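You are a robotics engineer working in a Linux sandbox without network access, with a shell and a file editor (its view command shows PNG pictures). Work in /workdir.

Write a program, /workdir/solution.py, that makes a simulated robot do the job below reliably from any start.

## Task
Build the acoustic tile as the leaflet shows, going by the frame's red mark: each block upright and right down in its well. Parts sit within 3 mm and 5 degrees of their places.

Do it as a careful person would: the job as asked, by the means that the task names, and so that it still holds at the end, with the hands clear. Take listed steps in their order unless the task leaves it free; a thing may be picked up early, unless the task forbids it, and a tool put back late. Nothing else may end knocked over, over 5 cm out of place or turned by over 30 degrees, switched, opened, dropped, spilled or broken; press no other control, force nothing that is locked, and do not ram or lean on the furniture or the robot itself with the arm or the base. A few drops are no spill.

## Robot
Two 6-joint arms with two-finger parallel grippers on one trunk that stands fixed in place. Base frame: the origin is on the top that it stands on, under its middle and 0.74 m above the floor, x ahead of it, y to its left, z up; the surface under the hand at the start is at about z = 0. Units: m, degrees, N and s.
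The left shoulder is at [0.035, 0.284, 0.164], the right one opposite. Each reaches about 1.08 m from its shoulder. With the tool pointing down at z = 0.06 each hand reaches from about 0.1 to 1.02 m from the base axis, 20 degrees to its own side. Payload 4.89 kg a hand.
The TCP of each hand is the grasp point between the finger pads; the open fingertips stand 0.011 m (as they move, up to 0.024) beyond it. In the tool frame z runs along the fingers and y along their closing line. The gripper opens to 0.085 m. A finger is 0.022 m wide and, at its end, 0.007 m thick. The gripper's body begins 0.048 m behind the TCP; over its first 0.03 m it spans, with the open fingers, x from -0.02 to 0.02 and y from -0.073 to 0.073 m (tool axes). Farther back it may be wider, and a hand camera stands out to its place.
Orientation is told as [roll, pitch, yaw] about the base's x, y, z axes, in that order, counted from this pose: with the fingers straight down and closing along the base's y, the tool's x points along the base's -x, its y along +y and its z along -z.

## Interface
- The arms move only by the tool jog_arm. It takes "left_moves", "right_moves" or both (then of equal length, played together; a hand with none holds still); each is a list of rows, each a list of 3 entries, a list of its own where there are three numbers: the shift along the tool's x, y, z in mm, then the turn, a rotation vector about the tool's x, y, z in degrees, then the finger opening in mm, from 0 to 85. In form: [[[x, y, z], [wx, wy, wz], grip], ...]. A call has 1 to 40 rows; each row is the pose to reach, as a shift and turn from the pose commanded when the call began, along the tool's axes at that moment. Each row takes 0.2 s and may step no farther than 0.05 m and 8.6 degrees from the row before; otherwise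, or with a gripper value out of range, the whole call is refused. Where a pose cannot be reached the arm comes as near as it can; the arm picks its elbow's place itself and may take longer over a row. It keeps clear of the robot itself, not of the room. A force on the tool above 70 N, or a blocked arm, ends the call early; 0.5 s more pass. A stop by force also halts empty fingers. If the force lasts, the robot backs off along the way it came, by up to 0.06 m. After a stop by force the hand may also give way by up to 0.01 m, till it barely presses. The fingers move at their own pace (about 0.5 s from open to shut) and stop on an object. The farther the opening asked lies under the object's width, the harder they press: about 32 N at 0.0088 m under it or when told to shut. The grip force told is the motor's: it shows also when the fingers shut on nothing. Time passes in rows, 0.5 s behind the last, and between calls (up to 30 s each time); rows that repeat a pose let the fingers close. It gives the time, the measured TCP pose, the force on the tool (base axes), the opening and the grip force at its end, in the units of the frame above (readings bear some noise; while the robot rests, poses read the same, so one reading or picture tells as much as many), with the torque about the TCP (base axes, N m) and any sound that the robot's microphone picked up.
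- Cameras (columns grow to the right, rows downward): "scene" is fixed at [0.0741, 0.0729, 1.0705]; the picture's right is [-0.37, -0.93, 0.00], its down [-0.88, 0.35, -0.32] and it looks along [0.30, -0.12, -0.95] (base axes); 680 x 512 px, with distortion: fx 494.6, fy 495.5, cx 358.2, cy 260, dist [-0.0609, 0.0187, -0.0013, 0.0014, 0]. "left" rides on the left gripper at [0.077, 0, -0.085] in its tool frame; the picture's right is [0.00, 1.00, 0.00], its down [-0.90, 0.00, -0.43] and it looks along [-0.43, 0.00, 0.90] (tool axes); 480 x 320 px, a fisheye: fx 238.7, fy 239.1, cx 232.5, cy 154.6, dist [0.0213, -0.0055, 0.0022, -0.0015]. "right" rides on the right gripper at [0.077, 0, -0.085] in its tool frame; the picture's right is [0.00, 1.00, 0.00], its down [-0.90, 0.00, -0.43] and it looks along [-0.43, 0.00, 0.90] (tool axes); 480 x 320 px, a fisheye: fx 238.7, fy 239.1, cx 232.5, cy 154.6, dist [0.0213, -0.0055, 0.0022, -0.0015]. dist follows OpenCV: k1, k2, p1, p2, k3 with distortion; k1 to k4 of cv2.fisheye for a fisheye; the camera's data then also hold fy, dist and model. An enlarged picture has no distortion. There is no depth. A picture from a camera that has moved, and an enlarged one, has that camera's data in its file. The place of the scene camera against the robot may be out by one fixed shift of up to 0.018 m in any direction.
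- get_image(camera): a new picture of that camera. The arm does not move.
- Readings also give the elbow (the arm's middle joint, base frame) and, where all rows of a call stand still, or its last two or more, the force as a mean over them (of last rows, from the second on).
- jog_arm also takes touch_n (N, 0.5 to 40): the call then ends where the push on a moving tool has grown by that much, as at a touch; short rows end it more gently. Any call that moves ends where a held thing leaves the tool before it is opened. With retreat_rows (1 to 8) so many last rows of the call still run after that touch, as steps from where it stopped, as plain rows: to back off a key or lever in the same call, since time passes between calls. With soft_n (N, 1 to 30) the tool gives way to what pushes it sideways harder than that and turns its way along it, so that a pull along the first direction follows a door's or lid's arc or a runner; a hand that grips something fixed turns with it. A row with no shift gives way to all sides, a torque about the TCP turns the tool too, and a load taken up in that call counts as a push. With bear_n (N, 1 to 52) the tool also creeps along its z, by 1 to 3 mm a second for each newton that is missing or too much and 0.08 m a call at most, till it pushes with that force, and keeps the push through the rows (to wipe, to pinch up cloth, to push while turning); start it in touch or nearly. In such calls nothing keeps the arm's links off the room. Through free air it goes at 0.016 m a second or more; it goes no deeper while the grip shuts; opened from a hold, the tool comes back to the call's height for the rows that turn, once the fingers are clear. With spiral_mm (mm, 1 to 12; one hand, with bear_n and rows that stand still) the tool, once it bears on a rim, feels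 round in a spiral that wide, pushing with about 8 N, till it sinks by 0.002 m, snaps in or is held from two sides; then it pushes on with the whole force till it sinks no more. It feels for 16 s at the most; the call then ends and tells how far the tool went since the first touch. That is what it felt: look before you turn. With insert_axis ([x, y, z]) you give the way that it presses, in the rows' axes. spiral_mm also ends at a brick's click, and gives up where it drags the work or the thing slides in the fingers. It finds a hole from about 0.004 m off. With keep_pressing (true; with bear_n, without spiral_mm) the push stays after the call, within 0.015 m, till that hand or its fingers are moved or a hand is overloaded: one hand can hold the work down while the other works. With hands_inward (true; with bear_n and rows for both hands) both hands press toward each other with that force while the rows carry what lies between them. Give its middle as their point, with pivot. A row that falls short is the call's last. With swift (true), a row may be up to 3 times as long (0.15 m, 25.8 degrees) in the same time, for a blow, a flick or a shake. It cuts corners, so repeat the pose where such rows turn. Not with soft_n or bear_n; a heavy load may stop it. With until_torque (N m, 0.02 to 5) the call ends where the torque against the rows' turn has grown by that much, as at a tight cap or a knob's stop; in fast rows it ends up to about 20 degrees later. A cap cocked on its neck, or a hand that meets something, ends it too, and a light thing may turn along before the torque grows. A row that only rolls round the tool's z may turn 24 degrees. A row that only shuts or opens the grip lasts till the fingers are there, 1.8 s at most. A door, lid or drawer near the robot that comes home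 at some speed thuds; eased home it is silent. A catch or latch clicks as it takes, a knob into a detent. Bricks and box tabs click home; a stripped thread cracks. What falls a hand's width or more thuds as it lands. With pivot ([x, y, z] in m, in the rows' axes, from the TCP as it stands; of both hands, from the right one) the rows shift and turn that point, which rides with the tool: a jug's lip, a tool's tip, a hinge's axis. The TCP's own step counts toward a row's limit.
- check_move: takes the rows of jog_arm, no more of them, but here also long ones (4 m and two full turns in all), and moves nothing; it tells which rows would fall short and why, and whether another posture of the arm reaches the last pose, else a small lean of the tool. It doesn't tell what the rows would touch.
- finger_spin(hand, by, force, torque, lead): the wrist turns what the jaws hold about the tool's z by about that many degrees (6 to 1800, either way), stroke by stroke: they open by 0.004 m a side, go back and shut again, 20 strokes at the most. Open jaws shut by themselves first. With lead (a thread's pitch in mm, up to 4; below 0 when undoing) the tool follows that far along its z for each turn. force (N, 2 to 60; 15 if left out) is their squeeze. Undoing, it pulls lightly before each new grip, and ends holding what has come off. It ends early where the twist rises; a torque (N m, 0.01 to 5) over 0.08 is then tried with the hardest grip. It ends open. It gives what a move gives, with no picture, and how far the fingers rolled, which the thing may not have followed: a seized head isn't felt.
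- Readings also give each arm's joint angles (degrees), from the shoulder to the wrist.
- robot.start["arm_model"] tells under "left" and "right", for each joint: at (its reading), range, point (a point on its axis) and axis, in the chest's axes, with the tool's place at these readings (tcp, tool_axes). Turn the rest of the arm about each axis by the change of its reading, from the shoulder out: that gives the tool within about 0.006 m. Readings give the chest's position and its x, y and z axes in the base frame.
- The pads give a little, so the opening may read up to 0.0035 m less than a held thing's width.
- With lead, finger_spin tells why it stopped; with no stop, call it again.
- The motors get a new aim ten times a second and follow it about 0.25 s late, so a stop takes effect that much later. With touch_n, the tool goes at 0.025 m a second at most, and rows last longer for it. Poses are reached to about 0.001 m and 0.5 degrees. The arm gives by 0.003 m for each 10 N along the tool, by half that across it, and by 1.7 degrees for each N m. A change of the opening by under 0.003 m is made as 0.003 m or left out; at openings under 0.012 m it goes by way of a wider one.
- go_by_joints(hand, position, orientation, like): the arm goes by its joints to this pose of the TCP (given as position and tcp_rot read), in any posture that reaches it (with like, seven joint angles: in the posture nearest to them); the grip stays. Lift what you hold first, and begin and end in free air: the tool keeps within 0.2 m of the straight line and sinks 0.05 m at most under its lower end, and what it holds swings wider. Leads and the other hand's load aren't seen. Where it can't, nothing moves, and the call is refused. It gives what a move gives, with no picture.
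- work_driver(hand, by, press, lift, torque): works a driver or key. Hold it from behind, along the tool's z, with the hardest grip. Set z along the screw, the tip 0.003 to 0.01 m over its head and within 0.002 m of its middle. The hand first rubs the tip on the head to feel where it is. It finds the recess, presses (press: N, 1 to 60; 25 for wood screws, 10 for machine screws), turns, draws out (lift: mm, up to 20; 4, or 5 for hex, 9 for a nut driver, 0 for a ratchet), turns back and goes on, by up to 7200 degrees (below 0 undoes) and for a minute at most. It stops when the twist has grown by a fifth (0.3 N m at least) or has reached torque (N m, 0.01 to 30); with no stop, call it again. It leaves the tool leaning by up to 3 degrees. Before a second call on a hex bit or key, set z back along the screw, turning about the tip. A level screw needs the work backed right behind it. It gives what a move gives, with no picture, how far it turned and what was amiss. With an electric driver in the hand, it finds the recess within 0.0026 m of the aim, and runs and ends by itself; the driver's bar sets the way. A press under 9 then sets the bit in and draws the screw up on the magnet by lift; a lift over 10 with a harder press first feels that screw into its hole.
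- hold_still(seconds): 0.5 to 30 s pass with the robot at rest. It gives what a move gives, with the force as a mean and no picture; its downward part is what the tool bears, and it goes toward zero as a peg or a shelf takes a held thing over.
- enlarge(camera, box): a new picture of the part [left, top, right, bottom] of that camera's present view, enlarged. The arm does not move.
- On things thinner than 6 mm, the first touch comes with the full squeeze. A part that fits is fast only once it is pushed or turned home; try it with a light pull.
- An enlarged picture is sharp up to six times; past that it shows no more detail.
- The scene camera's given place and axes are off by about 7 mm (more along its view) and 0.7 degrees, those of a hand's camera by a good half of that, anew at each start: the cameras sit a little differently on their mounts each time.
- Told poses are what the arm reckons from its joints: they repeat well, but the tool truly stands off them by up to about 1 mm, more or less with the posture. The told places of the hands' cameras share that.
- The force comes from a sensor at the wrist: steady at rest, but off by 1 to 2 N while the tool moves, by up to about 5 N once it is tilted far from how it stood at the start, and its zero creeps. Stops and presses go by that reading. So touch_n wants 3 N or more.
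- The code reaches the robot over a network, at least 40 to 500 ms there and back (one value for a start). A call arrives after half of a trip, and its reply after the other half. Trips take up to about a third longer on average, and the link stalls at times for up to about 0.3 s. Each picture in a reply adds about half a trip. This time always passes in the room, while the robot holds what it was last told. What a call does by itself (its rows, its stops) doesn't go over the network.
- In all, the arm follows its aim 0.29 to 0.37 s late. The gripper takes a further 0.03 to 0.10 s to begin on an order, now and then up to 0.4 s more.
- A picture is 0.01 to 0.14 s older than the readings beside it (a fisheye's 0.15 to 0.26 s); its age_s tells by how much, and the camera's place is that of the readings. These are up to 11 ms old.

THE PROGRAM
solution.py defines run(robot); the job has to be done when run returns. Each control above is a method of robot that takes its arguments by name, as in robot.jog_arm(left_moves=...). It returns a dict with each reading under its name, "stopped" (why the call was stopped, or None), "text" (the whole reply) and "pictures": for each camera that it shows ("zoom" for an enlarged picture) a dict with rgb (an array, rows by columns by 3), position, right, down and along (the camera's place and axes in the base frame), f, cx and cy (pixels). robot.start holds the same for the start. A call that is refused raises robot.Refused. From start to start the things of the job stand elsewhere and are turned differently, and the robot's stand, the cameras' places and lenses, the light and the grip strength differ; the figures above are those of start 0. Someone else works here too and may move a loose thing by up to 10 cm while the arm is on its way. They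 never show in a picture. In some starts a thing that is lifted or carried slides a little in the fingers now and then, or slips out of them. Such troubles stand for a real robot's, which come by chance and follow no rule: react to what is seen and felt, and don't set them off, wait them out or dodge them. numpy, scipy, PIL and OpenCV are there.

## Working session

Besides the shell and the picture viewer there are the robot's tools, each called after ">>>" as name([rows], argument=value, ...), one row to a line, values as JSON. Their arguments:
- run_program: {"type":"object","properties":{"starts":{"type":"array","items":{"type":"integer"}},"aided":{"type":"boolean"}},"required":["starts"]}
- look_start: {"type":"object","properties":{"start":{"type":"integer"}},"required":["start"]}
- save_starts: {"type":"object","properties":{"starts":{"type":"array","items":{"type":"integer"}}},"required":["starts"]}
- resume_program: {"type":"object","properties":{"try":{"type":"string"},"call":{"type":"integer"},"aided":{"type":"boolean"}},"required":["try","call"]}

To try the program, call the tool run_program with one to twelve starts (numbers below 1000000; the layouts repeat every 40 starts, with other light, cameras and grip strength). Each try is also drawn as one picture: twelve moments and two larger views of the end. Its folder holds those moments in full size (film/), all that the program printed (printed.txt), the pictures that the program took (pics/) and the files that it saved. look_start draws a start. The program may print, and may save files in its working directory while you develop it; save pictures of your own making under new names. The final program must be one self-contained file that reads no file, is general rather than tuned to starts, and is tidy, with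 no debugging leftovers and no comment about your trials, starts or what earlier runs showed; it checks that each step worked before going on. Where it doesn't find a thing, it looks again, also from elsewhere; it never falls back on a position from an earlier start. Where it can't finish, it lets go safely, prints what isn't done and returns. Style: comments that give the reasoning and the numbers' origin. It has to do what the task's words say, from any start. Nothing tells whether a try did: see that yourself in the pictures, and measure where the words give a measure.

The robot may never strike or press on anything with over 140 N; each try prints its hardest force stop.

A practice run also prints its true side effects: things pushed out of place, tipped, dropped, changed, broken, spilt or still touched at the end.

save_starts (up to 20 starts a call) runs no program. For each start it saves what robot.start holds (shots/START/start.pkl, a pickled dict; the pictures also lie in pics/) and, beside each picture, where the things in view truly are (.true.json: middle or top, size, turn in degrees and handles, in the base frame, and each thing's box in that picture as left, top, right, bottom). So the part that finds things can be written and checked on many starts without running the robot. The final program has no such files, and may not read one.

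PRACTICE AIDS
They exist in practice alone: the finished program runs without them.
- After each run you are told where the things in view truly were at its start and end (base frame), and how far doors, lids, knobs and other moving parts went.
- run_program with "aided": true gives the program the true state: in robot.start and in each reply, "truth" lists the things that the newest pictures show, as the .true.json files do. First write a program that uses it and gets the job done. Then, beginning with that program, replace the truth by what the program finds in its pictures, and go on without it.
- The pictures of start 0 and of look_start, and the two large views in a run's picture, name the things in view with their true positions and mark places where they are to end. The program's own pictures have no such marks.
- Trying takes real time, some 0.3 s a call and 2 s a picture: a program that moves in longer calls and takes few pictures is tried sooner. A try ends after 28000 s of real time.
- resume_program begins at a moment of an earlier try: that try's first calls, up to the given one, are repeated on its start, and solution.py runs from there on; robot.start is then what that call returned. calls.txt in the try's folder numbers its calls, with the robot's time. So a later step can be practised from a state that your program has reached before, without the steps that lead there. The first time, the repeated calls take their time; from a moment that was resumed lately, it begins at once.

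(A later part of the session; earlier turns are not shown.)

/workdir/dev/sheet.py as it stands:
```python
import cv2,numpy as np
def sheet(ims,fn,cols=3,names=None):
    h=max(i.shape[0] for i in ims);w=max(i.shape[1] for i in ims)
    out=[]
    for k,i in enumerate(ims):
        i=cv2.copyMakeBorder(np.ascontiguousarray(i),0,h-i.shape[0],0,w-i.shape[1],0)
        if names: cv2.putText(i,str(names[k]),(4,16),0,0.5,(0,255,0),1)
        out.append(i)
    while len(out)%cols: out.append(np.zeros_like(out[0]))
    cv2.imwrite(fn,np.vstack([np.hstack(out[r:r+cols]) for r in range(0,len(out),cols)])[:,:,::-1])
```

```bash
cd /workdir && sed -n 1,330p src/50_job.py
```

```text
# ---------------------------------------------------------------- the job

class GiveUp(Exception):
    pass


class Bench:
    """What is known of the table, and the looking that keeps it up to date."""

    def __init__(self, robot):
        self.robot, self.hands = robot, [Hand(robot, "left"), Hand(robot, "right")]
        self.frame, self.leaflet, self.pattern = None, [], {}
        self.filled, self.loose = {}, []            # kinds by well, and all other blocks
        self.last_seen = None                       # where a block went missing
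        # The table with the trays' floors, the arms' feet and the pole of the scene camera.
        self.table = span((-1, -1, -0.1), (1.5, 1, TRAY))
        self.fixtures = [Box(Pose((BASE[0], y, 0)), (0.18, 0.18, 0.3)) for y in (-BASE[1], BASE[1])]
        self.fixtures.append(Box(Pose((0.05, 0, 0)), (0.09, 0.09, 1.0)))

    def frame_box(self):
        return Box(self.frame @ Pose(RIM / 2 * UP), (FRAME, FRAME, RIM))

    def blocks(self, but=None):
        inside = [seated(kind, cell).carried(self.frame) for cell, kind in self.filled.items()]
        return inside + [box for box in self.loose if box is not but]

    def obstacles(self, but=None):
        return [self.table] + self.fixtures + self.leaflet + self.blocks(but) + ([self.frame_box()] if self.frame else [])

    def missing(self):
        known = [box.kind for box in self.blocks()] + [hand.held.kind for hand in self.hands if hand.held]
        return [kind for kind in HEIGHT if known.count(kind) < list(self.pattern.values()).count(kind)]

    # ---- getting about

    def route(self, hand, start, goal, bodies):
        """Up, across and down, as low as leaves room: a load that slips should not fall far."""
        obstacles = self.obstacles()
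        for height in np.r_[np.arange(max(start.at[2], goal.at[2]), 0.34, 0.01), max(0.34, goal.at[2])]:
            a, b = (pose.shifted((height - pose.at[2]) * UP) for pose in (start, goal))
            across = hand.line(a, b)
            if all(clearance(carry(bodies, p), obstacles, q.at - p.at) > 0.9 * ROOM for p, q in zip([a] + across, across)):
                break
        return hand.line(start, a) + across + hand.line(b, goal)

    def backed_off(self, pose, way, bodies):
        """The nearest pose that way from which hand and load have room to travel."""
        obstacles = self.obstacles()
        for distance in np.arange(0.01, 0.2, 0.005):
            if clearance(carry(bodies, pose.shifted(distance * way)), obstacles, 0.2 * UP) > ROOM:
                break
        return pose.shifted(distance * way)

    def park(self, hand):
        """High over its own side, out of the other arm's way."""
        if not hand.parked:
            path = self.route(hand, hand.tool, Pose((0.38, hand.sign * 0.36, 0.30), DOWN), hand.bodies())
            hand.parked = hand.follow(path + path[-1:])

    def take_turn(self, hand):
        self.park(self.hands[self.hands[0] is hand])

    def travel(self, hand, goal, check=False):
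        self.take_turn(hand)
        path = self.route(hand, hand.tool, goal, hand.bodies())
        return (not check or hand.can_follow(path)) and hand.follow(path + [goal])    # a still row, for a picture

    # ---- looking

    def look(self, hand, part):
        data = self.robot.enlarge(camera=hand.side, box=part)["pictures"]["zoom"]
        return Picture(data, hand.tool, hand.gap, hand.mount, hand.wood, self.leaflet)

    def view(self, hand, at, yaw=0, pitch=0, part=WIDE):
        """A picture from this place of the TCP, or from higher up if something is in the way; or None."""
        pose = self.backed_off(Pose(at - 0.01 * UP, turn_z(yaw) @ turn((0, pitch, 0)) @ DOWN), UP, hand.bodies())
        if not hand.held:
            hand.opening = OPEN
        if hand.may_reach(pose) and self.travel(hand, pose, check=True):
            return self.look(hand, part)
        return None

    def find_frame(self, hand):
        """Looks for the frame, first where it was last or before the robot, then round about."""
        middle = self.frame.at if self.frame else np.array([0.34, 0.02, 0])
        for shift, yaw in product([(0, 0), (-0.08, 0), (0, 0.15), (0, -0.15), (0.12, 0)], (0, 60, -60)):
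            picture = self.view(hand, middle + (shift + (0.30,)), yaw)
            if picture:
                load = carry([hand.held], hand.tool) if hand.held else []
                frame = find_frame(picture, self.filled, self.loose + load)
                if frame:
                    self.frame = frame
                    return picture
        raise GiveUp("the frame was not found")

    def read_leaflet(self, hand):
        """The camera looks 25 degrees ahead of the fingers; 40 more face the leaning card."""
        for (x, y, z), yaw in product([(0.06, 0, 0.32), (0.08, -0.12, 0.28), (0, 0.12, 0.32), (-0.05, 0, 0.36)], (0, -30, 30)):
            picture = self.view(hand, self.frame.at + (x, y, z), yaw, -40, [40, 0, 440, 240])
            plan = picture and find_plan(picture)
            if plan:
                self.pattern, self.leaflet = plan[0], [leaflet_card(picture, plan[1])]
                return
        raise GiveUp("the leaflet could not be read")

    def calibrate(self, hand):
        """Three views of the frame, a quarter turn apart, give this camera's true place and its cast."""
        for _ in range(3):
            pictures = [self.view(hand, self.frame.at + turn_z(yaw) @ (0.015, 0, 0.17), yaw, part=AHEAD)
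                        for yaw in hand.sign * np.array([-90, 0, 90])]
            pictures = [picture for picture in pictures if picture]
            found = len(pictures) > 1 and calibrate(pictures, self.frame, self.filled)
            if found:
                hand.mount, self.frame = found
                hand.wood = np.median([wood_colour(picture, self.frame) for picture in pictures], 0)
                return
            self.find_frame(hand)
        raise GiveUp(f"the {hand.side} camera's views of the frame don't agree")

    def survey(self):
        """Finds the frame, reads the leaflet, and has each hand look over its own side."""
        for hand in self.hands:
            # The hands start near the leaflet's top (0.26 m), which hasn't been seen yet.
            hand.move(hand.tool.shifted(max(0.34 - hand.tool.at[2], 0) * UP))
        left = self.hands[0]
        left.wood = wood_colour(self.find_frame(left), self.frame)
        self.read_leaflet(left)
        for hand in self.hands:
            self.calibrate(hand)
            picture = self.view(hand, np.array([max(self.frame.at[0], 0.32), self.frame.at[1] + hand.sign * 0.3, 0.3]))
            if picture:
                self.note(find_blocks([picture], HEIGHT, hand.tool.at, 0.25, self.blocks(), [self.frame_box()]))
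                self.fixtures += [box for box in find_clutter(picture) if box.distance(self.frame.at) > FRAME / 2
                                  and not any(overlap(other, box) for other in self.loose)]

    def well_of(self, box):
        """The well in which this block sits as the task wants it (3 mm, 5 degrees), or None."""
        inside = self.frame.inverse() @ box.pose
        for cell in CELLS:
            seat = seated(box.kind, cell).pose
            if self.pattern[cell] == box.kind and np.linalg.norm(inside.at - seat.at) < 0.003 and min(
                    angle_between(inside.axes, way) for way in WAYS_UP) < 5:
                return cell
        return None

    def note(self, boxes):
        for box in boxes:
            cell = self.well_of(box)
            if cell:
                self.filled[cell] = box.kind
            else:
                self.loose.append(box)

    def review(self, pictures):
        """Fits the loose blocks near the hand anew, and forgets those that should show but don't."""
        tool = pictures[-1].tool
        for box in sorted(self.loose, key=lambda box: -box.corners()[:, 2].max()):
            others = self.blocks(but=box)
            colour, visible = colour_share(pictures, box, others)
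            gone = visible > 0.6 and colour < 0.2
            if visible > 0.45 and np.linalg.norm((box.pose.at - tool.at)[:2]) < 0.12:
                level = min(box.pose.tilt, 90 - box.pose.tilt) < 0.01
                fitted, merit = fit_block(pictures, box, others, LEVEL if level else (0.004,) * 3 + (4,) * 3)
                if merit > SURE:
                    box.pose = fitted.pose
                gone = merit <= SURE and (gone or visible > 0.8)
            if gone:
                self.lose(box)

    def lose(self, box):
        self.loose = [other for other in self.loose if other is not box]
        self.last_seen = box.pose.at

    def discover(self, pictures, spot):
        """Adds the missing blocks that the pictures show round the spot, trying the likelier ways first."""
        wells = [seated(kind, cell).carried(self.frame) for kind in self.missing() for cell in CELLS if cell not in self.filled]
        wells = [box for box in wells if colour_share(pictures, box, self.blocks())[0] > 0.5]
        self.note(confirm(pictures, wells, self.blocks(), IN_WELL))
        for way in ("upright", "lying", "anyhow")[:len(pictures) + 1]:
            self.note(find_blocks(pictures, self.missing(), spot, 0.16, self.blocks(), [self.frame_box()], way))

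    def search(self):
        """Looks for missing blocks: from three sides where one was last seen, then farther and farther off."""
        start = self.frame.at if self.last_seen is None else self.last_seen * (1, 1, 0)
        spots = sorted(lattice((0.24, 0.46), np.arange(-0.6, 0.61, 0.2), [0.0]), key=lambda at: np.linalg.norm(at - start))
        for spot in [start] + spots:
            hand = min(self.hands, key=lambda hand: 0.1 * hand.parked - hand.sign * spot[1])
            # Near its own foot an arm can't point down, so it looks from farther out.
            at = np.array([max(spot[0], 0.3 if abs(spot[1]) > 0.25 else 0.2), spot[1], 0.21])
            pictures = []
            for yaw in (0, -90 * hand.sign, 90 * hand.sign):
                picture = self.view(hand, at, yaw)
                if picture:
                    pictures.append(picture)
                    self.review(pictures)
                    self.discover(pictures, spot)
                    if not self.missing():
                        return


class Builder(Bench):
    """Plans and makes the moves."""

    def __init__(self, robot):
        super().__init__(robot)
        self.spare_places = []

    def due(self):
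        """The kind that the leaflet's present step is about; None when all wells are filled."""
        return next((kind for kind in HEIGHT for cell in CELLS if self.pattern[cell] == kind and cell not in self.filled), None)

    # ---- planning

    def drops(self, hand, held, width, start, box=None, aside=False):
        """Ways to put a held block down, as (cost, the tool's pose, the well or None), cheapest first.
        Standing it on a spare place costs a second grip. box is the block while it isn't taken yet."""
        targets = [(8, Pose(at + HEIGHT[held.kind] / 2 * UP, self.frame.axes), None) for at in self.spare_places]
        if held.kind == self.due() and not aside:
            targets += [(0, seated(held.kind, cell).carried(self.frame).pose, cell) for cell in CELLS
                        if self.pattern[cell] == held.kind and cell not in self.filled]
        options, yaw = [], hand.attitude(start)[1]
        for (cost, target, cell), way in product(targets, WAYS_UP):
            pose = target @ Pose(axes=way) @ held.pose.inverse()
            if hand.may_reach(pose):
                cost += pose.tilt / 15 + abs(hand.attitude(pose)[1] - yaw) / 180 + 2 * np.linalg.norm(pose.at - start.at)
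                options.append((cost, pose, cell))
        obstacles, loose = self.obstacles(but=box), [other for other in self.loose if other is not box]
        shut, released = hand_boxes(width), hand_boxes(width + 0.012)
        # Once the block is in the hand it may do to let go a little above the floor.
        spare = 0.0 if box else TIGHT
        for cost, pose, cell in sorted(options, key=lambda option: option[0]):
            load, raised = [held.carried(pose)], pose.shifted(spare * UP)
            if cell:
                free = not loose or clearance(load, loose, 0.15 * UP) > TIGHT
            else:       # room for the fingers of the next grip, too
                free = clearance(load, obstacles[1:], 0.15 * UP) > 0.018
            if free and min(clearance(carry(shut, raised), obstacles, 0.15 * UP),
                            clearance(carry(released, raised), obstacles, -0.1 * pose.axes[:, 2])) > TIGHT:
                yield cost, pose, cell

    def fit_fingers(self, grip):
        """Picks the opening that leaves most room to the block and its neighbours; False if too little."""
        others, way = self.obstacles(but=grip.box), -0.12 * grip.pose.axes[:, 2]
        if clearance(carry(hand_boxes(grip.width), grip.pose), others, 0.15 * UP) < TIGHT:
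            return False
        room, grip.opening = max((min(0.007, clearance(carry(hand_boxes(gap), grip.pose), others + [grip.box], way)), gap)
                                 for gap in grip.width + np.array([0.016, 0.012, 0.009]))
        grip.cost += 300 * (0.007 - room)
        return room > TIGHT

    def hover(self, grip):
        return self.backed_off(grip.pose, -grip.pose.axes[:, 2], hand_boxes(grip.opening))

    def in_reach(self, grip):
        hand, hover, bodies = grip.hand, self.hover(grip), hand_boxes(grip.width) + [grip.held]
        self.take_turn(hand)
        lifted, over = (pose.shifted(0.08 * UP) for pose in (grip.pose, grip.drop))
        return hand.can_follow(self.route(hand, hand.tool, hover, bodies[:-1]) + hand.line(hover, grip.pose, 0.02)
                               + hand.line(lifted, over) + hand.line(over, grip.drop, 0.02))

    def choose(self, candidates, aside=False, check=True):
        """The cheapest grip that has room, leads to a place for the block and is in reach; or None.
        The tests cost time, so only the grip that is cheapest so far goes on to its next one."""
        order, out_of_reach = count(), []
        queue = [(grip.cost, next(order), grip) for grip in candidates]
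        heapq.heapify(queue)
        while queue:
            grip = heapq.heappop(queue)[2]
            if grip.opening is None:
                if not self.fit_fingers(grip):
                    continue
            elif grip.drop is None:
                cost, grip.drop, _ = next(self.drops(grip.hand, grip.held, grip.width, grip.pose, grip.box, aside), (0, None, None))
                if grip.drop is None:
                    continue
                grip.cost += cost
            elif any(grip.hand is other.hand and grip.box is other.box and np.allclose(grip.pose.axes, other.pose.axes)
                     for other in out_of_reach):
                continue
            elif not check or self.in_reach(grip):
                return grip
            else:
                out_of_reach.append(grip)
                continue
            heapq.heappush(queue, (grip.cost, next(order), grip))
        return None

    def grip_for(self, boxes, aside=False):
        """A hand keeps to its own side and the frame; the one at work is preferred."""
        candidates = []
        for hand, box in product(self.hands, boxes):
            across = -hand.sign * (box.pose.at[1] - self.frame.at[1])
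            if across < 0.15:
                for grip in grips(hand, box):
                    grip.cost += 1.5 * hand.parked
                    candidates.append(grip)
        return self.choose(candidates, aside)

    # ---- moving a block

    def pick(self, grip, aside):
        """Takes the block, looking on the way: it may have been moved. True if it hangs in the hand."""
        hand, box = grip.hand, grip.box
        hand.opening = grip.opening
        if not self.travel(hand, self.hover(grip)):
            return False
        self.review([self.look(hand, NEAR)])
        if box not in self.loose or self.missing():
            return False
        grip = self.choose([g for g in grips(hand, box) if angle_between(g.pose.axes, grip.pose.axes) < 12], aside, False)
        if not grip:
            return False
        hover = self.hover(grip)
        there = hand.move(hover, opening=grip.opening) and hand.move(grip.pose, 0.005, touch_n=TOUCH)
        held, merit = fit_block([self.look(hand, NEAR)], box, self.blocks(but=box), IN_HAND, axes=hand.tool.axes)
        if not there or merit < SURE or np.linalg.norm(held.pose.at - box.pose.at) > 0.005:
            hand.move(hover, 0.02)
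            self.lose(box)
            return False
        hand.set_fingers(grip.width - SQUEEZE)
        self.lose(box)
        if abs(hand.gap - grip.width + 0.002) > 0.004:
            hand.set_fingers(grip.opening)
            hand.move(hover, 0.02)
            return False
        hand.held = box.at(hand.tool.inverse() @ held.pose)
        hand.held.pose.at[1] = 0
        hand.move(self.backed_off(hand.tool, UP, hand.bodies()), 0.02)
        return self.still_held(hand)
```

```bash
cd /workdir && sed -n '331,$p' src/50_job.py
```

```text
    def still_held(self, hand):
        if not hand.holds():
            self.last_seen, hand.held = hand.tool.at, None
            hand.move(self.backed_off(hand.tool, UP, hand.bodies()), 0.02)
        return hand.held is not None

    def see_frame(self, picture, others):
        """Fits the frame anew; False if it isn't about where it was."""
        pose, share, seen = fit([picture], self.frame, frame_model(self.filled, others), (0.004, 0.004, 0.001, 0, 0, 1.5))
        if share > 0.7 and seen > 15:
            self.frame = Pose(pose.at * (1, 1, 0), pose.axes)
        return share > 0.7 and seen > 15

    def lower(self, hand, goal):
        """Sets the block down by touch. Gives how far above its goal the tool ended."""
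        # It stops with the block 5 mm over the lead-in, to take out what the arm has strayed on the way.
        poised = goal.shifted((RIM - FLOOR + 0.005) * UP)
        if hand.move(goal.shifted((hand.tool.at[2] - goal.at[2]) * UP)) and hand.move(poised, 0.005, touch_n=TOUCH):
            for _ in range(2):
                if np.linalg.norm((hand.tool.at - goal.at)[:2]) > 0.0004:
                    hand.move(poised)
            # Aimed 3 mm too low, the arm (0.3 mm a newton) can press no harder than 10 N.
            hand.move(goal.shifted(-0.003 * UP), 0.003, touch_n=TOUCH)
            if 0.003 < hand.tool.at[2] - goal.at[2] < BEVEL - FLOOR - 0.002 and hand.holds():
                hand.move(hand.tool.shifted((goal.at[2] - 0.002 - hand.tool.at[2]) * UP), 0.002, touch_n=3 * TOUCH)
        return hand.tool.at[2] - goal.at[2]

    def let_go(self, hand):
        """Opens, draws back, and looks at how the block stands."""
        box, hand.held = hand.held.carried(hand.tool), None
        hand.set_fingers(hand.opening + SQUEEZE + 0.012)
        self.loose.append(box)
        back = self.backed_off(hand.tool, -hand.tool.axes[:, 2], hand.bodies())
        hand.follow(hand.line(hand.tool, back, 0.02) + [back])
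        self.lose(box)
        picture = self.look(hand, NEAR)
        upright = block(box.kind, Pose(box.pose.at, turn_z(heading(box.pose.axes[:, 0]))))
        self.note(confirm([picture], [upright], self.blocks(), IN_WELL))

    def put_down(self, hand, aside):
        """Brings the held block to a well, or else to a spare place."""
        width, blocked, checked = hand.opening + SQUEEZE, 0, []
        for _ in range(12):
            for _, pose, cell in self.drops(hand, hand.held, width, hand.tool, aside=aside or blocked >= 3):
                hover = self.backed_off(pose, UP, hand.bodies())
                path = self.route(hand, hand.tool, hover, hand.bodies())
                if hand.can_follow(path + hand.line(hover, pose, 0.02)):
                    break
            else:
                break
            hand.follow(path + [hover])
            if not self.still_held(hand):
                return
            picture = self.look(hand, NEAR)
            load = find_held(picture, hand.held.carried(hand.tool))
            if not load:
                blocked += 1
                if blocked < 4:
                    continue
                load = hand.held.carried(hand.tool)
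            hand.held = load.carried(hand.tool.inverse())
            if cell and not self.see_frame(picture, self.loose + [load]):
                blocked += 1
                self.find_frame(hand)
                continue
            # With the block as it truly hangs, the same way down must still be free.
            goal = next((other for _, other, well in self.drops(hand, hand.held, width, hand.tool, aside=not cell)
                         if well == cell and np.linalg.norm(other.at - pose.at) < 0.03
                         and angle_between(other.axes, pose.axes) < 6), None)
            if goal is None:
                continue
            short = self.lower(hand, goal)
            if not self.still_held(hand):
                return
            if short < BEVEL - FLOOR - 0.002:
                self.let_go(hand)
                return
            blocked += 1
            hand.move(self.backed_off(hand.tool, UP, hand.bodies()), 0.02)
            if not self.still_held(hand):
                return
        raise GiveUp(f"no free place was found for a {hand.held.kind} block")

    def move_one(self):
        """Moves the next block. What lies on the frame comes first; what hems a block in is put aside."""
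        on_frame = [box for box in self.loose if clearance([box], [self.frame_box()], -0.1 * UP) < 1e-6]
        wanted = [box for box in self.loose if box.kind == self.due()]
        grip, aside = self.grip_for(on_frame) or self.grip_for(wanted), False
        if not grip:
            in_the_way = [box for box in self.loose if any(
                box is not other and clearance([box], [other]) < 0.04 for other in on_frame + wanted)]
            grip, aside = self.grip_for(in_the_way, True), True
        if not grip:
            raise GiveUp(f"no {self.due()} block was found that a hand can take")
        if self.pick(grip, aside):
            self.put_down(grip.hand, aside)

    def inspect(self):
        """Looks over the whole tile; a block that doesn't show in its well counts as missing again."""
        hand = min(self.hands, key=lambda hand: hand.parked)
        doubted = dict(self.filled)
        for shift in [(0, 0)] + list(product((-PITCH, PITCH), repeat=2)):
            # The camera, 77 mm off the tool's axis, has to look down between the taller blocks.
            picture = self.view(hand, self.frame.out(shift + (0.22,)) + (0.06, 0, 0), part=AHEAD)
            if picture and not self.see_frame(picture, self.loose):
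                self.find_frame(hand)
            for cell, kind in list(doubted.items()) if picture else ():
                box = seated(kind, cell).carried(self.frame)
                others = [other for other in self.blocks() if not overlap(box, other)]
                if [self.well_of(found) for found in confirm([picture], [box], others, IN_WELL)] == [cell]:
                    del doubted[cell]
            if not doubted:
                return
        for cell in doubted:
            self.last_seen = self.frame.out(well_middle(cell))
            del self.filled[cell]

    def build(self):
        self.survey()
        # Flat places to stand a block on: where one stood, and the bare table round the frame.
        self.spare_places = [box.pose.at * (1, 1, 0) + TRAY * UP for box in self.loose]
        self.spare_places += list(self.frame.out(lattice((-0.06, 0, 0.06), (-0.142, 0.142), [0])))
        self.spare_places += list(self.frame.out(lattice([-0.145], (-0.07, 0.07), [0])))
        searches = 0
        for _ in range(4 * len(CELLS)):             # far more than mishaps take; it only ends a hopeless case
            if self.missing() and searches < 2:
                self.search()
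                searches = searches + 1 if self.missing() else 0
            if self.due():
                self.move_one()
            if not self.due():
                self.inspect()
                if not self.due():
                    return
        raise GiveUp("too many moves went wrong")

    def finish(self):
        """Sets down what a hand may still hold, right where it is, and takes both hands clear."""
        for hand in sorted(self.hands, key=lambda hand: hand.parked):
            if hand.held:
                hand.move(hand.tool.shifted(-hand.held.carried(hand.tool).corners()[:, 2].min() * UP), 0.005, touch_n=TOUCH)
                self.let_go(hand)
            self.park(hand)


def run(robot):
    builder = Builder(robot)
    try:
        builder.build()
        print("The tile is built: all 16 blocks were seen upright and right down in their wells.")
    except (GiveUp, robot.Refused) as trouble:
        empty = [f"{builder.pattern.get(cell, 'a block')} in row {cell[0] + 1}, column {cell[1] + 1}"
                 for cell in CELLS if cell not in builder.filled]
        print(f"Not finished: {trouble}. Still to do (rows from the red mark, columns from the right): {'; '.join(empty)}.")
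    try:
        builder.finish()
    except robot.Refused as trouble:
        print(f"The hands could not be taken clear: {trouble}")
```

```bash
cd /workdir && cat dev/rl.py dev/lib.py dev/t15.py && ls runs runs/011_start1 | head -50 && sed -n 1,140p runs/011_start1/printed.txt | cut -c1-210
```

```text
exec(open('/workdir/dev/lib.py').read())
def runlog(name): return pickle.load(open(f'/workdir/runs/{name}/log.pkl','rb'))
def rpic(e): return Picture(e['data'],Pose(*e['tool']),e['gap'],Pose(*e['mount']),e['wood'],[Box(Pose(a,b),2*h) for a,b,h in e['leaflet']])
def rloose(e): return [block(k,Pose(a,b)) for k,a,b in e['loose']]
def rtruth(e): return [tbox(t) for t in e['truth'] or [] if 'block' in t['name']]
def show(name,ns,fn='/tmp/a.png',cols=3,mask=False):
    L=runlog(name);ims=[];names=[]
    for e in L:
        if e['n'] in ns:
            p=rpic(e);B=rloose(e)
            if e['frame']: B+=[seated(k,c).carried(Pose(*e['frame'])) for c,k in e['filled'].items()]
            if e['held']: B.append(block(e['held'][0],p.tool@Pose(*e['held'][1:])))
            im=(p.rgb*(0.5+0.5*p.unscreened[...,None]) if mask else p.rgb).astype(np.uint8)
            ims.append(draw(p,B,im=im));names.append(e['n'])
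    sheet(ims,fn,cols,names)
import pickle,sys,glob,time;sys.path.insert(0,'/workdir/dev')
for f in sorted(glob.glob('/workdir/src/[0-9]*.py')): exec(compile(open(f).read(),f,'exec'))
from sheet import sheet
np.set_printoptions(suppress=True,linewidth=200)
def tool(e): return Pose(e['p'],Rotation.from_euler('xyz',e['rot'],degrees=True).as_matrix()@DOWN)
def tbox(t): return block(t['name'].split()[0],Pose(t['centre'],turn_z(t['yaw'])))
S=[1,4,7,10,16,22,25,34]
def load(s):
    log=pickle.load(open(f'/workdir/runs/007_start{s}/log.pkl','rb'))
    d=np.array(log['truth'][0]['centre'])-[0.34,0.31,0.02]
    return log,np.array([0.34,0,0])+d
def draw(p,boxes,K=1,col=(0,255,0),im=None):
    if im is None: im=cv2.resize(p.rgb.astype(np.uint8),None,fx=K,fy=K,interpolation=cv2.INTER_CUBIC)
    for b in boxes:
        e=box_edges(b,p.camera.at)
        for r in e:
            u=(p.project(np.array([r[:3]-r[3:6]*.7,r[:3]+r[3:6]*.7]))+.5)*K-.5
            if np.abs(u).max()<5000: cv2.line(im,tuple((u[0]*16).astype(int).tolist()),tuple((u[1]*16).astype(int).tolist()),col,1,cv2.LINE_AA,4)
    return im
exec(open('/workdir/dev/lib.py').read())
import json
PAT=dict(zip(CELLS,[{'cr':'cream','bl':'blue','or':'orange','br':'brown'}[k] for k in 'cr bl or br br or bl cr or br cr bl bl cr br or'.split()]))
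class Fake:
    def __init__(s,st): s.start=st
for s in [int(a) for a in sys.argv[1:]] or range(40):
    st=pickle.load(open(f'shots/{s}/start.pkl','rb'))
    T={}
    for cam in ('scene','left','right'):
        j=json.load(open(f'shots/{s}/pics/000_{cam}.true.json'))
        for t in [v for v in j.values() if isinstance(v,list)][0]:
            if 'block' in t['name']: T[tuple(t['centre'])]=t
    B=Builder(Fake(st));B.pattern=PAT;B.loose=[tbox(t) for t in T.values()]
    ys=[b.pose.at for b in B.loose if b.kind=='cream']
    if len(B.loose)<16: print(s,'only',len(B.loose));continue
    c=np.mean(ys,0)-[(.34+.263)/2-.34,0.02,0.02];B.frame=Pose(c)
    B.in_reach=lambda g:True;B.spare_places=[b.pose.at*(1,1,0)+TRAY*UP for b in B.loose]
    B.hands[0].parked=True
    out=[];t=time.time()
    while B.due():
        g=B.grip_for([b for b in B.loose if b.kind==B.due()])
        if not g: out.append('NONE');break
        B.loose.remove(g.box);cost,pose,cell=next(B.drops(g.hand,g.held,g.width,g.pose))
        room=clearance(carry(hand_boxes(g.opening),g.pose),B.obstacles(),-0.12*g.pose.axes[:,2])
        depth=fingertip(.04)-(g.held.pose.at[2]-g.box.half[2])
        out.append(f'{g.hand.side[0]}{g.box.kind[:2]} y{g.hand.attitude(g.pose)[1]:.0f}>{g.hand.attitude(pose)[1]:.0f} t{g.pose.tilt:.0f} d{depth*1000:.0f} o{g.opening*1000:.0f} r{min(room,.099)*1000:.0f}')
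        if cell is None: out.append('SPARE');break
        B.filled[cell]=g.box.kind
        for h in B.hands: h.parked=h is not g.hand
    print(s,c.round(3),round(time.time()-t,1),' | '.join(out))
runs:
003_start3
004_start0
005_start0
006_start19
007_start1
007_start10
007_start16
007_start22
007_start25
007_start34
007_start4
007_start7
008_start0
008_start1
009_start0
010_start0
010_start7
011_start0
011_start1

runs/011_start1:
calls.txt
film
film.png
log.pkl
pics
printed.txt
solution.py
[   5.7 #4] check: every row is in reach
[  10.0 #6] find_frame [335.1, 48.0, 0.0] -0.3
[  30.6 #18] calibrated left [1.8, 1.8, 6.4] [146. 119.  83.] frame [340.5, 50.6, 0.0] -0.2
[  56.4 #31] calibrated right [2.6, 2.3, -6.5] [167. 137. 105.] frame [340.4, 48.9, 0.0] 0.1
[  62.5 #34] survey 16 missing [] cr bl or br br or bl cr or br cr bl bl cr br or clutter 1
[  62.5 #35] plan  2.6s right cream@[263.2, -341.0, 18.7] tilt0.0 yaw85 cost 4.1 tilt 10 yaw -5 open 56 held [-0.0, 0.0, 26.4]
[  80.2 #42]   picked 0.04
[  84.5 #45]   held moved [0.4, -1.0, -0.9] turn 0.3 merit 1.00 in tool [-0.3, -1.0, 26.8] ERR[-0.7, -0.7, -0.2] truetilt 0
[  84.5 #45]   frame [339.6, 49.0, 0.6] 0.0 share 1.00 seen 31
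[  92.1 #49] STOP stopped in row 9 (right hand): the force on the tool changed by as much as was asked; the commanded pose now lies on the row's lin [0.2771, -0.0171, 0.0579] [0.4, -0.3, 0.5] 0.04
[  92.1 #49]   lowered [-0.1, -0.3, 0.4] 0.4 [0.4, -0.3, 0.5] 0.04
[  95.6 #52]   let go; filled 1 loose 15  
[ 103.9 #54] plan  3.1s left cream@[339.5, 360.2, 19.6] tilt0.0 yaw5 cost 5.1 tilt 0 yaw 5 open 49 held [0.0, 0.0, 24.6]
[ 116.4 #61]   picked 0.04
[ 120.7 #64]   held moved [-0.9, 0.6, 0.5] turn 0.3 merit 0.95 in tool [0.4, 0.6, 24.9] ERR[-0.1, 1.0, -0.3] truetilt 0
[ 120.7 #64]   frame [340.4, 50.7, -0.1] -0.2 share 1.00 seen 46
[ 128.5 #68] STOP stopped in row 9 (left hand): the force on the tool changed by as much as was asked; the commanded pose now lies on the row's line [0.3185, 0.1171, 0.0557] [0.2, 0.2, 0.4] 0.04
[ 128.5 #68]   lowered [-0.1, 0.3, -0.2] 0.5 [0.2, 0.2, 0.4] 0.04
[ 132.0 #71]   let go; filled 2 loose 14  
[ 132.0 #72] plan  1.9s left cream@[263.4, 440.6, 20.1] tilt0.0 yaw0 cost 4.4 tilt 10 yaw 0 open 56 held [0.0, 0.0, 26.4]
[ 147.4 #79]   picked 0.04
[ 151.9 #82]   held moved [0.0, 0.4, 0.6] turn 0.1 merit 1.00 in tool [0.6, 0.4, 27.7] ERR[1.1, 0.4, -1.6] truetilt 0
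[ 151.9 #82]   frame [340.4, 50.8, 0.1] -0.2 share 0.99 seen 91
[ 161.7 #87] STOP stopped in row 9 (left hand): the force on the tool changed by as much as was asked; the commanded pose now lies on the row's line [0.3678, 0.0727, 0.057] [0.6, 0.0, 0.3] 0.04
[ 161.7 #87]   lowered [-0.1, 0.2, -1.2] 0.5 [0.6, 0.0, 0.3] 0.04
[ 165.2 #90]   let go; filled 3 loose 13  
[ 171.5 #92] plan  1.2s right cream@[340.0, -180.9, 18.9] tilt0.0 yaw6 cost 6.8 tilt 10 yaw 6 open 49 held [-0.0, 0.0, 26.4]
[ 184.5 #99]   picked 0.04
[ 187.8 #102]   held moved [0.7, -1.3, -3.5] turn 1.7 merit 0.89 in tool [1.7, -1.3, 21.2] ERR[-1.5, -1.3, 3.6] truetilt 0
[ 187.8 #102]   frame [339.9, 48.6, 0.0] 0.1 share 0.95 seen 91
[ 191.8 #105]   held moved [-1.6, -0.2, 3.9] turn 1.0 merit 0.94 in tool [0.1, -1.5, 25.2] ERR[-0.6, -1.3, -1.2] truetilt 2
[ 199.1 #108] STOP stopped in row 9 (right hand): the force on the tool changed by as much as was asked; the commanded pose now lies on the row's lin [0.4007, 0.1925, 0.0399] [0.6, 1.1, 1.5] 0.04
[ 199.1 #108]   lowered [-0.2, 0.0, -0.3] 0.1 [0.6, 1.1, 1.5] 0.04
[ 202.8 #111]   let go; filled 3 loose 13  
[ 202.8 #112] plan  0.6s right cream@[399.6, 191.4, 14.7] tilt0.0 yaw0 cost 2.4 tilt 0 yaw 90 open 56 held [0.0, 0.0, 24.6]
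[ 216.9 #119]   picked 0.04
[ 220.4 #122]   held moved [-0.5, -0.2, 0.1] turn 1.4 merit 0.89 in tool [-0.6, -0.2, 25.0] ERR[0.9, -1.5, -0.5] truetilt 1
[ 220.4 #122]   frame [340.5, 48.3, 0.7] 0.1 share 0.99 seen 67
[ 228.0 #125] STOP stopped in row 9 (right hand): the force on the tool changed by as much as was asked; the commanded pose now lies on the row's lin [0.407, 0.0251, 0.0555] [0.9, 0.8, 1.5] 0.04
[ 228.0 #125]   lowered [-0.0, -0.1, -0.5] 0.2 [0.9, 0.8, 1.5] 0.04
[ 231.5 #128]   let go; filled 4 loose 12  
[ 231.5 #129] plan  0.4s right orange@[262.4, -181.3, 27.8] tilt0.0 yaw-6 cost 1.4 tilt 0 yaw -6 open 56 held [0.0, 0.0, 19.6]
[ 246.1 #136]   picked 0.04
[ 249.6 #139]   held moved [-0.1, -1.3, 1.0] turn 0.2 merit 1.00 in tool [0.5, -1.3, 20.0] ERR[-0.4, -1.7, -0.3] truetilt 0
[ 249.6 #139]   frame [339.9, 48.7, -0.0] 0.2 share 0.98 seen 96
[ 258.5 #144] STOP stopped in row 6 (right hand): the force on the tool changed by as much as was asked; the commanded pose now lies on the row's lin [0.3632, -0.0161, 0.0709] [0.5, 0.2, -1.1] 0.04
[ 260.8 #145]   lowered [0.3, 0.2, -0.6] 0.3 [0.3, 0.4, 2.0] 0.04
[ 264.5 #148]   let go; filled 5 loose 11  
[ 264.5 #149] plan  0.4s right orange@[340.4, -340.9, 28.7] tilt0.0 yaw3 cost 2.3 tilt 0 yaw 3 open 56 held [0.0, 0.0, 31.1]
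[ 278.2 #156]   picked 0.04
[ 282.7 #159]   held moved [-0.7, -1.3, 0.8] turn 0.3 merit 1.00 in tool [0.1, -1.3, 31.4] ERR[-0.4, -1.5, -0.5] truetilt 1
[ 282.7 #159]   frame [340.1, 48.9, 0.0] 0.1 share 0.95 seen 79
[ 290.8 #162] STOP stopped in row 9 (right hand): the force on the tool changed by as much as was asked; the commanded pose now lies on the row's lin [0.3185, 0.0278, 0.0718] [1.1, 0.4, 1.3] 0.04
[ 290.8 #162]   lowered [0.4, -0.1, -0.6] 0.5 [1.1, 0.4, 1.3] 0.04
[ 294.6 #165]   let go; filled 6 loose 10  
[ 300.2 #167] plan  0.3s left orange@[262.8, 280.3, 29.1] tilt0.0 yaw-2 cost 2.8 tilt 0 yaw -2 open 56 held [0.0, 0.0, 19.6]
[ 313.3 #174]   picked 0.04
[ 317.0 #177]   held moved [-0.5, 0.1, 0.3] turn 0.2 merit 1.00 in tool [0.6, 0.1, 20.3] ERR[0.8, 0.9, -0.8] truetilt 0
[ 317.0 #177]   frame [340.5, 50.5, 0.1] -0.2 share 0.96 seen 48
[ 325.2 #180] STOP stopped in row 9 (left hand): the force on the tool changed by as much as was asked; the commanded pose now lies on the row's line [0.274, 0.073, 0.0611] [0.3, 0.3, 0.2] 0.04
[ 325.2 #180]   lowered [-0.3, 0.1, -0.2] 0.4 [0.3, 0.3, 0.2] 0.04
[ 329.0 #183]   let go; filled 7 loose 9  
[ 329.0 #184] plan  0.3s left orange@[340.1, 440.2, 29.7] tilt0.0 yaw1 cost 1.7 tilt 0 yaw 1 open 56 held [0.0, 0.0, 19.6]
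[ 343.0 #191]   picked 0.04
[ 347.9 #194]   held moved [-0.4, 0.2, 0.3] turn 0.1 merit 1.00 in tool [-0.7, 0.2, 20.8] ERR[0.6, 0.2, -0.7] truetilt 0
[ 347.9 #194]   frame [340.2, 50.6, 0.0] -0.3 share 0.97 seen 78
[ 355.1 #197] STOP stopped in row 9 (left hand): the force on the tool changed by as much as was asked; the commanded pose now lies on the row's line [0.4066, 0.1174, 0.0615] [0.2, 0.3, 0.3] 0.04
[ 355.1 #197]   lowered [-0.0, 0.5, -0.3] 0.1 [0.2, 0.3, 0.3] 0.04
[ 358.8 #200]   let go; filled 8 loose 8  
[ 358.8 #201] plan  0.4s left blue@[339.6, 280.4, 40.1] tilt0.0 yaw-0 cost 1.2 tilt 0 yaw -0 open 56 held [0.0, 0.0, 29.6]
[ 371.8 #208]   picked 0.04
[ 375.3 #211]   held moved [-0.1, 0.2, 0.3] turn 0.1 merit 0.96 in tool [-0.4, 0.2, 30.7] ERR[0.4, 1.0, -0.4] truetilt 0
[ 375.3 #211]   frame [340.4, 50.7, 0.2] -0.2 share 0.97 seen 127
[ 383.1 #214] STOP stopped in row 9 (left hand): the force on the tool changed by as much as was asked; the commanded pose now lies on the row's line [0.3622, 0.1175, 0.0813] [0.7, 0.3, 0.5] 0.04
[ 383.1 #214]   lowered [-0.1, 0.2, -0.4] 0.3 [0.7, 0.3, 0.5] 0.04
[ 386.9 #217]   let go; filled 9 loose 7  
[ 386.9 #218] plan  0.9s left blue@[417.4, 360.0, 39.8] tilt0.0 yaw4 cost 2.1 tilt 0 yaw 4 open 56 held [0.0, 0.0, 41.1]
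[ 400.9 #225]   picked 0.04
[ 405.2 #228]   held moved [0.2, 0.8, -1.2] turn 0.2 merit 1.00 in tool [0.5, 0.8, 41.4] ERR[0.4, 0.4, 0.8] truetilt 0
[ 405.2 #228]   frame [340.3, 50.6, 0.1] -0.1 share 0.93 seen 103
[ 416.4 #233] STOP stopped in row 9 (left hand): the force on the tool changed by as much as was asked; the commanded pose now lies on the row's line [0.3188, 0.072, 0.093] [0.7, 0.6, 0.8] 0.04
[ 416.4 #233]   lowered [0.1, -0.1, 0.6] 0.3 [0.7, 0.6, 0.8] 0.04
[ 419.9 #236]   let go; filled 10 loose 6  
[ 425.2 #238] plan  0.4s right blue@[339.5, -261.3, 40.0] tilt0.0 yaw-1 cost 2.9 tilt 0 yaw -1 open 56 held [0.0, 0.0, 29.6]
[ 438.2 #245]   picked 0.04
[ 442.2 #248]   held moved [-0.3, -1.1, 0.7] turn 0.1 merit 1.00 in tool [0.6, -1.1, 29.4] ERR[-0.3, -1.0, -1.0] truetilt 0
[ 442.2 #248]   frame [339.9, 48.9, -0.3] 0.3 share 0.94 seen 118
[ 450.2 #251] STOP stopped in row 9 (right hand): the force on the tool changed by as much as was asked; the commanded pose now lies on the row's lin [0.4075, -0.0164, 0.0833] [-0.2, -0.5, -1.4] 0.04
[ 450.2 #251]   lowered [-0.2, 0.0, 2.9] 0.2 [-0.2, -0.5, -1.4] 0.04
[ 453.9 #254]   let go; filled 11 loose 5  
[ 453.9 #255] plan  0.6s right blue@[417.6, -180.7, 38.8] tilt0.0 yaw4 cost 2.0 tilt 0 yaw 4 open 56 held [0.0, 0.0, 41.1]
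[ 467.5 #262]   picked 0.04
[ 471.7 #265]   held moved [-0.5, -1.1, 0.8] turn 0.2 merit 0.96 in tool [0.1, -1.1, 41.9] ERR[0.4, -0.6, -0.9] truetilt 0
[ 471.7 #265]   frame [340.1, 49.3, 0.3] 0.1 share 0.90 seen 71
[ 483.0 #270] STOP stopped in row 9 (right hand): the force on the tool changed by as much as was asked; the commanded pose now lies on the row's lin [0.2737, 0.0282, 0.092] [1.6, -1.0, 0.7] 0.04
[ 483.0 #270]   lowered [0.2, 0.1, -0.9] 0.3 [1.6, -1.0, 0.7] 0.04
[ 486.6 #273]   let go; filled 12 loose 4  
[ 486.6 #274] plan  0.6s right brown@[416.9, -261.3, 49.2] tilt0.0 yaw6 cost 1.4 tilt 0 yaw 6 open 56 held [0.0, 0.0, 39.6]
[ 500.8 #281]   picked 0.04
[ 505.0 #284]   held moved [-0.8, -1.2, 0.3] turn 0.2 merit 1.00 in tool [-0.9, -1.2, 39.4] ERR[0.4, -1.2, -0.4] truetilt 0
[ 505.0 #284]   frame [340.4, 49.1, 0.1] 0.2 share 0.95 seen 139
[ 513.7 #287] STOP stopped in row 9 (right hand): the force on the tool changed by as much as was asked; the commanded pose now lies on the row's lin [0.3172, -0.0163, 0.0999] [1.1, 0.3, 0.3] 0.04
[ 513.7 #287]   lowered [-0.3, 0.1, -0.5] 0.2 [1.1, 0.3, 0.3] 0.04
[ 517.5 #290]   let go; filled 13 loose 3  
[ 517.5 #291] plan  0.5s right brown@[417.1, -341.5, 49.1] tilt0.0 yaw-1 cost 1.7 tilt 0 yaw -1 open 56 held [0.0, 0.0, 39.6]
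[ 531.6 #298]   picked 0.04
[ 536.3 #301]   held moved [-0.3, -1.0, -0.0] turn 0.2 merit 1.00 in tool [0.6, -1.0, 39.9] ERR[-0.2, -0.8, -0.4] truetilt 0
[ 536.3 #301]   frame [340.3, 49.4, -0.2] 0.1 share 0.95 seen 174
[ 546.1 #304] STOP stopped in row 9 (right hand): the force on the tool changed by as much as was asked; the commanded pose now lies on the row's lin [0.3626, 0.0278, 0.1005] [0.7, 0.5, 1.2] 0.04
[ 546.1 #304]   lowered [-0.2, -0.3, -0.4] 0.5 [0.7, 0.5, 1.2] 0.04
[ 549.8 #307]   let go; filled 14 loose 2  
[ 555.3 #309] plan  0.4s left brown@[417.2, 280.2, 49.5] tilt0.0 yaw4 cost 2.8 tilt 0 yaw 4 open 56 held [0.0, 0.0, 39.6]
[ 568.1 #316]   picked 0.04
[ 572.1 #319]   held moved [-0.1, 0.6, 0.1] turn 0.3 merit 1.00 in tool [-0.2, 0.6, 40.1] ERR[1.4, 0.5, -1.2] truetilt 0
[ 572.1 #319]   frame [340.6, 51.3, -0.3] -0.1 share 0.94 seen 189
[ 584.1 #324] STOP stopped in row 9 (left hand): the force on the tool changed by as much as was asked; the commanded pose now lies on the row's line [0.4069, 0.0727, 0.1003] [0.2, 0.3, 0.1] 0.04
[ 584.1 #324]   lowered [0.2, -0.2, -0.8] 0.4 [0.2, 0.3, 0.1] 0.04
[ 587.9 #327]   let go; filled 15 loose 1  
[ 587.9 #328] plan  0.5s left brown@[431.7, 445.8, 49.3] tilt0.0 yaw74 cost 1.9 tilt 0 yaw -16 open 56 held [0.0, 0.0, 39.6]
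[ 602.4 #335]   picked 0.04
[ 607.1 #338]   held moved [-0.5, 0.1, -0.1] turn 0.4 merit 0.90 in tool [-0.5, 0.1, 39.5] ERR[0.9, 0.5, -0.9] truetilt 1
[ 607.1 #338]   frame [340.3, 51.2, -0.1] 0.0 share 0.93 seen 86
[ 618.4 #343] STOP stopped in row 9 (left hand): the force on the tool changed by as much as was asked; the commanded pose now lies on the row's line [0.2728, 0.1175, 0.1003] [0.7, 0.0, 0.7] 0.04
[ 618.4 #343]   lowered [0.3, -0.1, -0.2] 0.3 [0.7, 0.0, 0.7] 0.04
[ 622.1 #346]   let go; filled 16 loose 0  
[ 625.9 #349]   frame [340.6, 51.1, -0.0] -0.1 share 0.92 seen 271
[ 629.3 #352]   frame [340.8, 51.1, -0.2] -0.1 share 0.90 seen 259
[ 633.0 #355]   frame [340.5, 51.1, 0.0] -0.1 share 0.89 seen 257
[ 636.7 #358]   frame [341.1, 51.3, -0.1] -0.1 share 0.93 seen 203
[ 640.0 #361]   frame [340.4, 51.3, -0.2] 0.0 share 0.90 seen 199
[ 640.0 #361] inspected 15
[ 640.0 #361] SEARCH ['brown'] [0.27365838 0.1180348  0.        ]
[ 643.8 #364]   discover 1 0.4s [] []
[ 649.2 #367]   discover 2 0.1s [] [(0, 3)]
[ 649.2 #367] SEARCHED, missing []
[ 654.4 #370]   frame [340.8, 51.2, 0.0] -0.1 share 0.90 seen 271
[ 658.1 #373]   frame [341.0, 51.0, -0.3] -0.1 share 0.93 seen 259
[ 661.8 #376]   frame [340.4, 50.9, -0.2] -0.1 share 0.89 seen 257
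[ 665.5 #379]   frame [340.8, 51.4, -0.2] -0.1 share 0.92 seen 203
[ 668.9 #382]   frame [340.4, 51.2, -0.1] 0.0 share 0.89 seen 200
```

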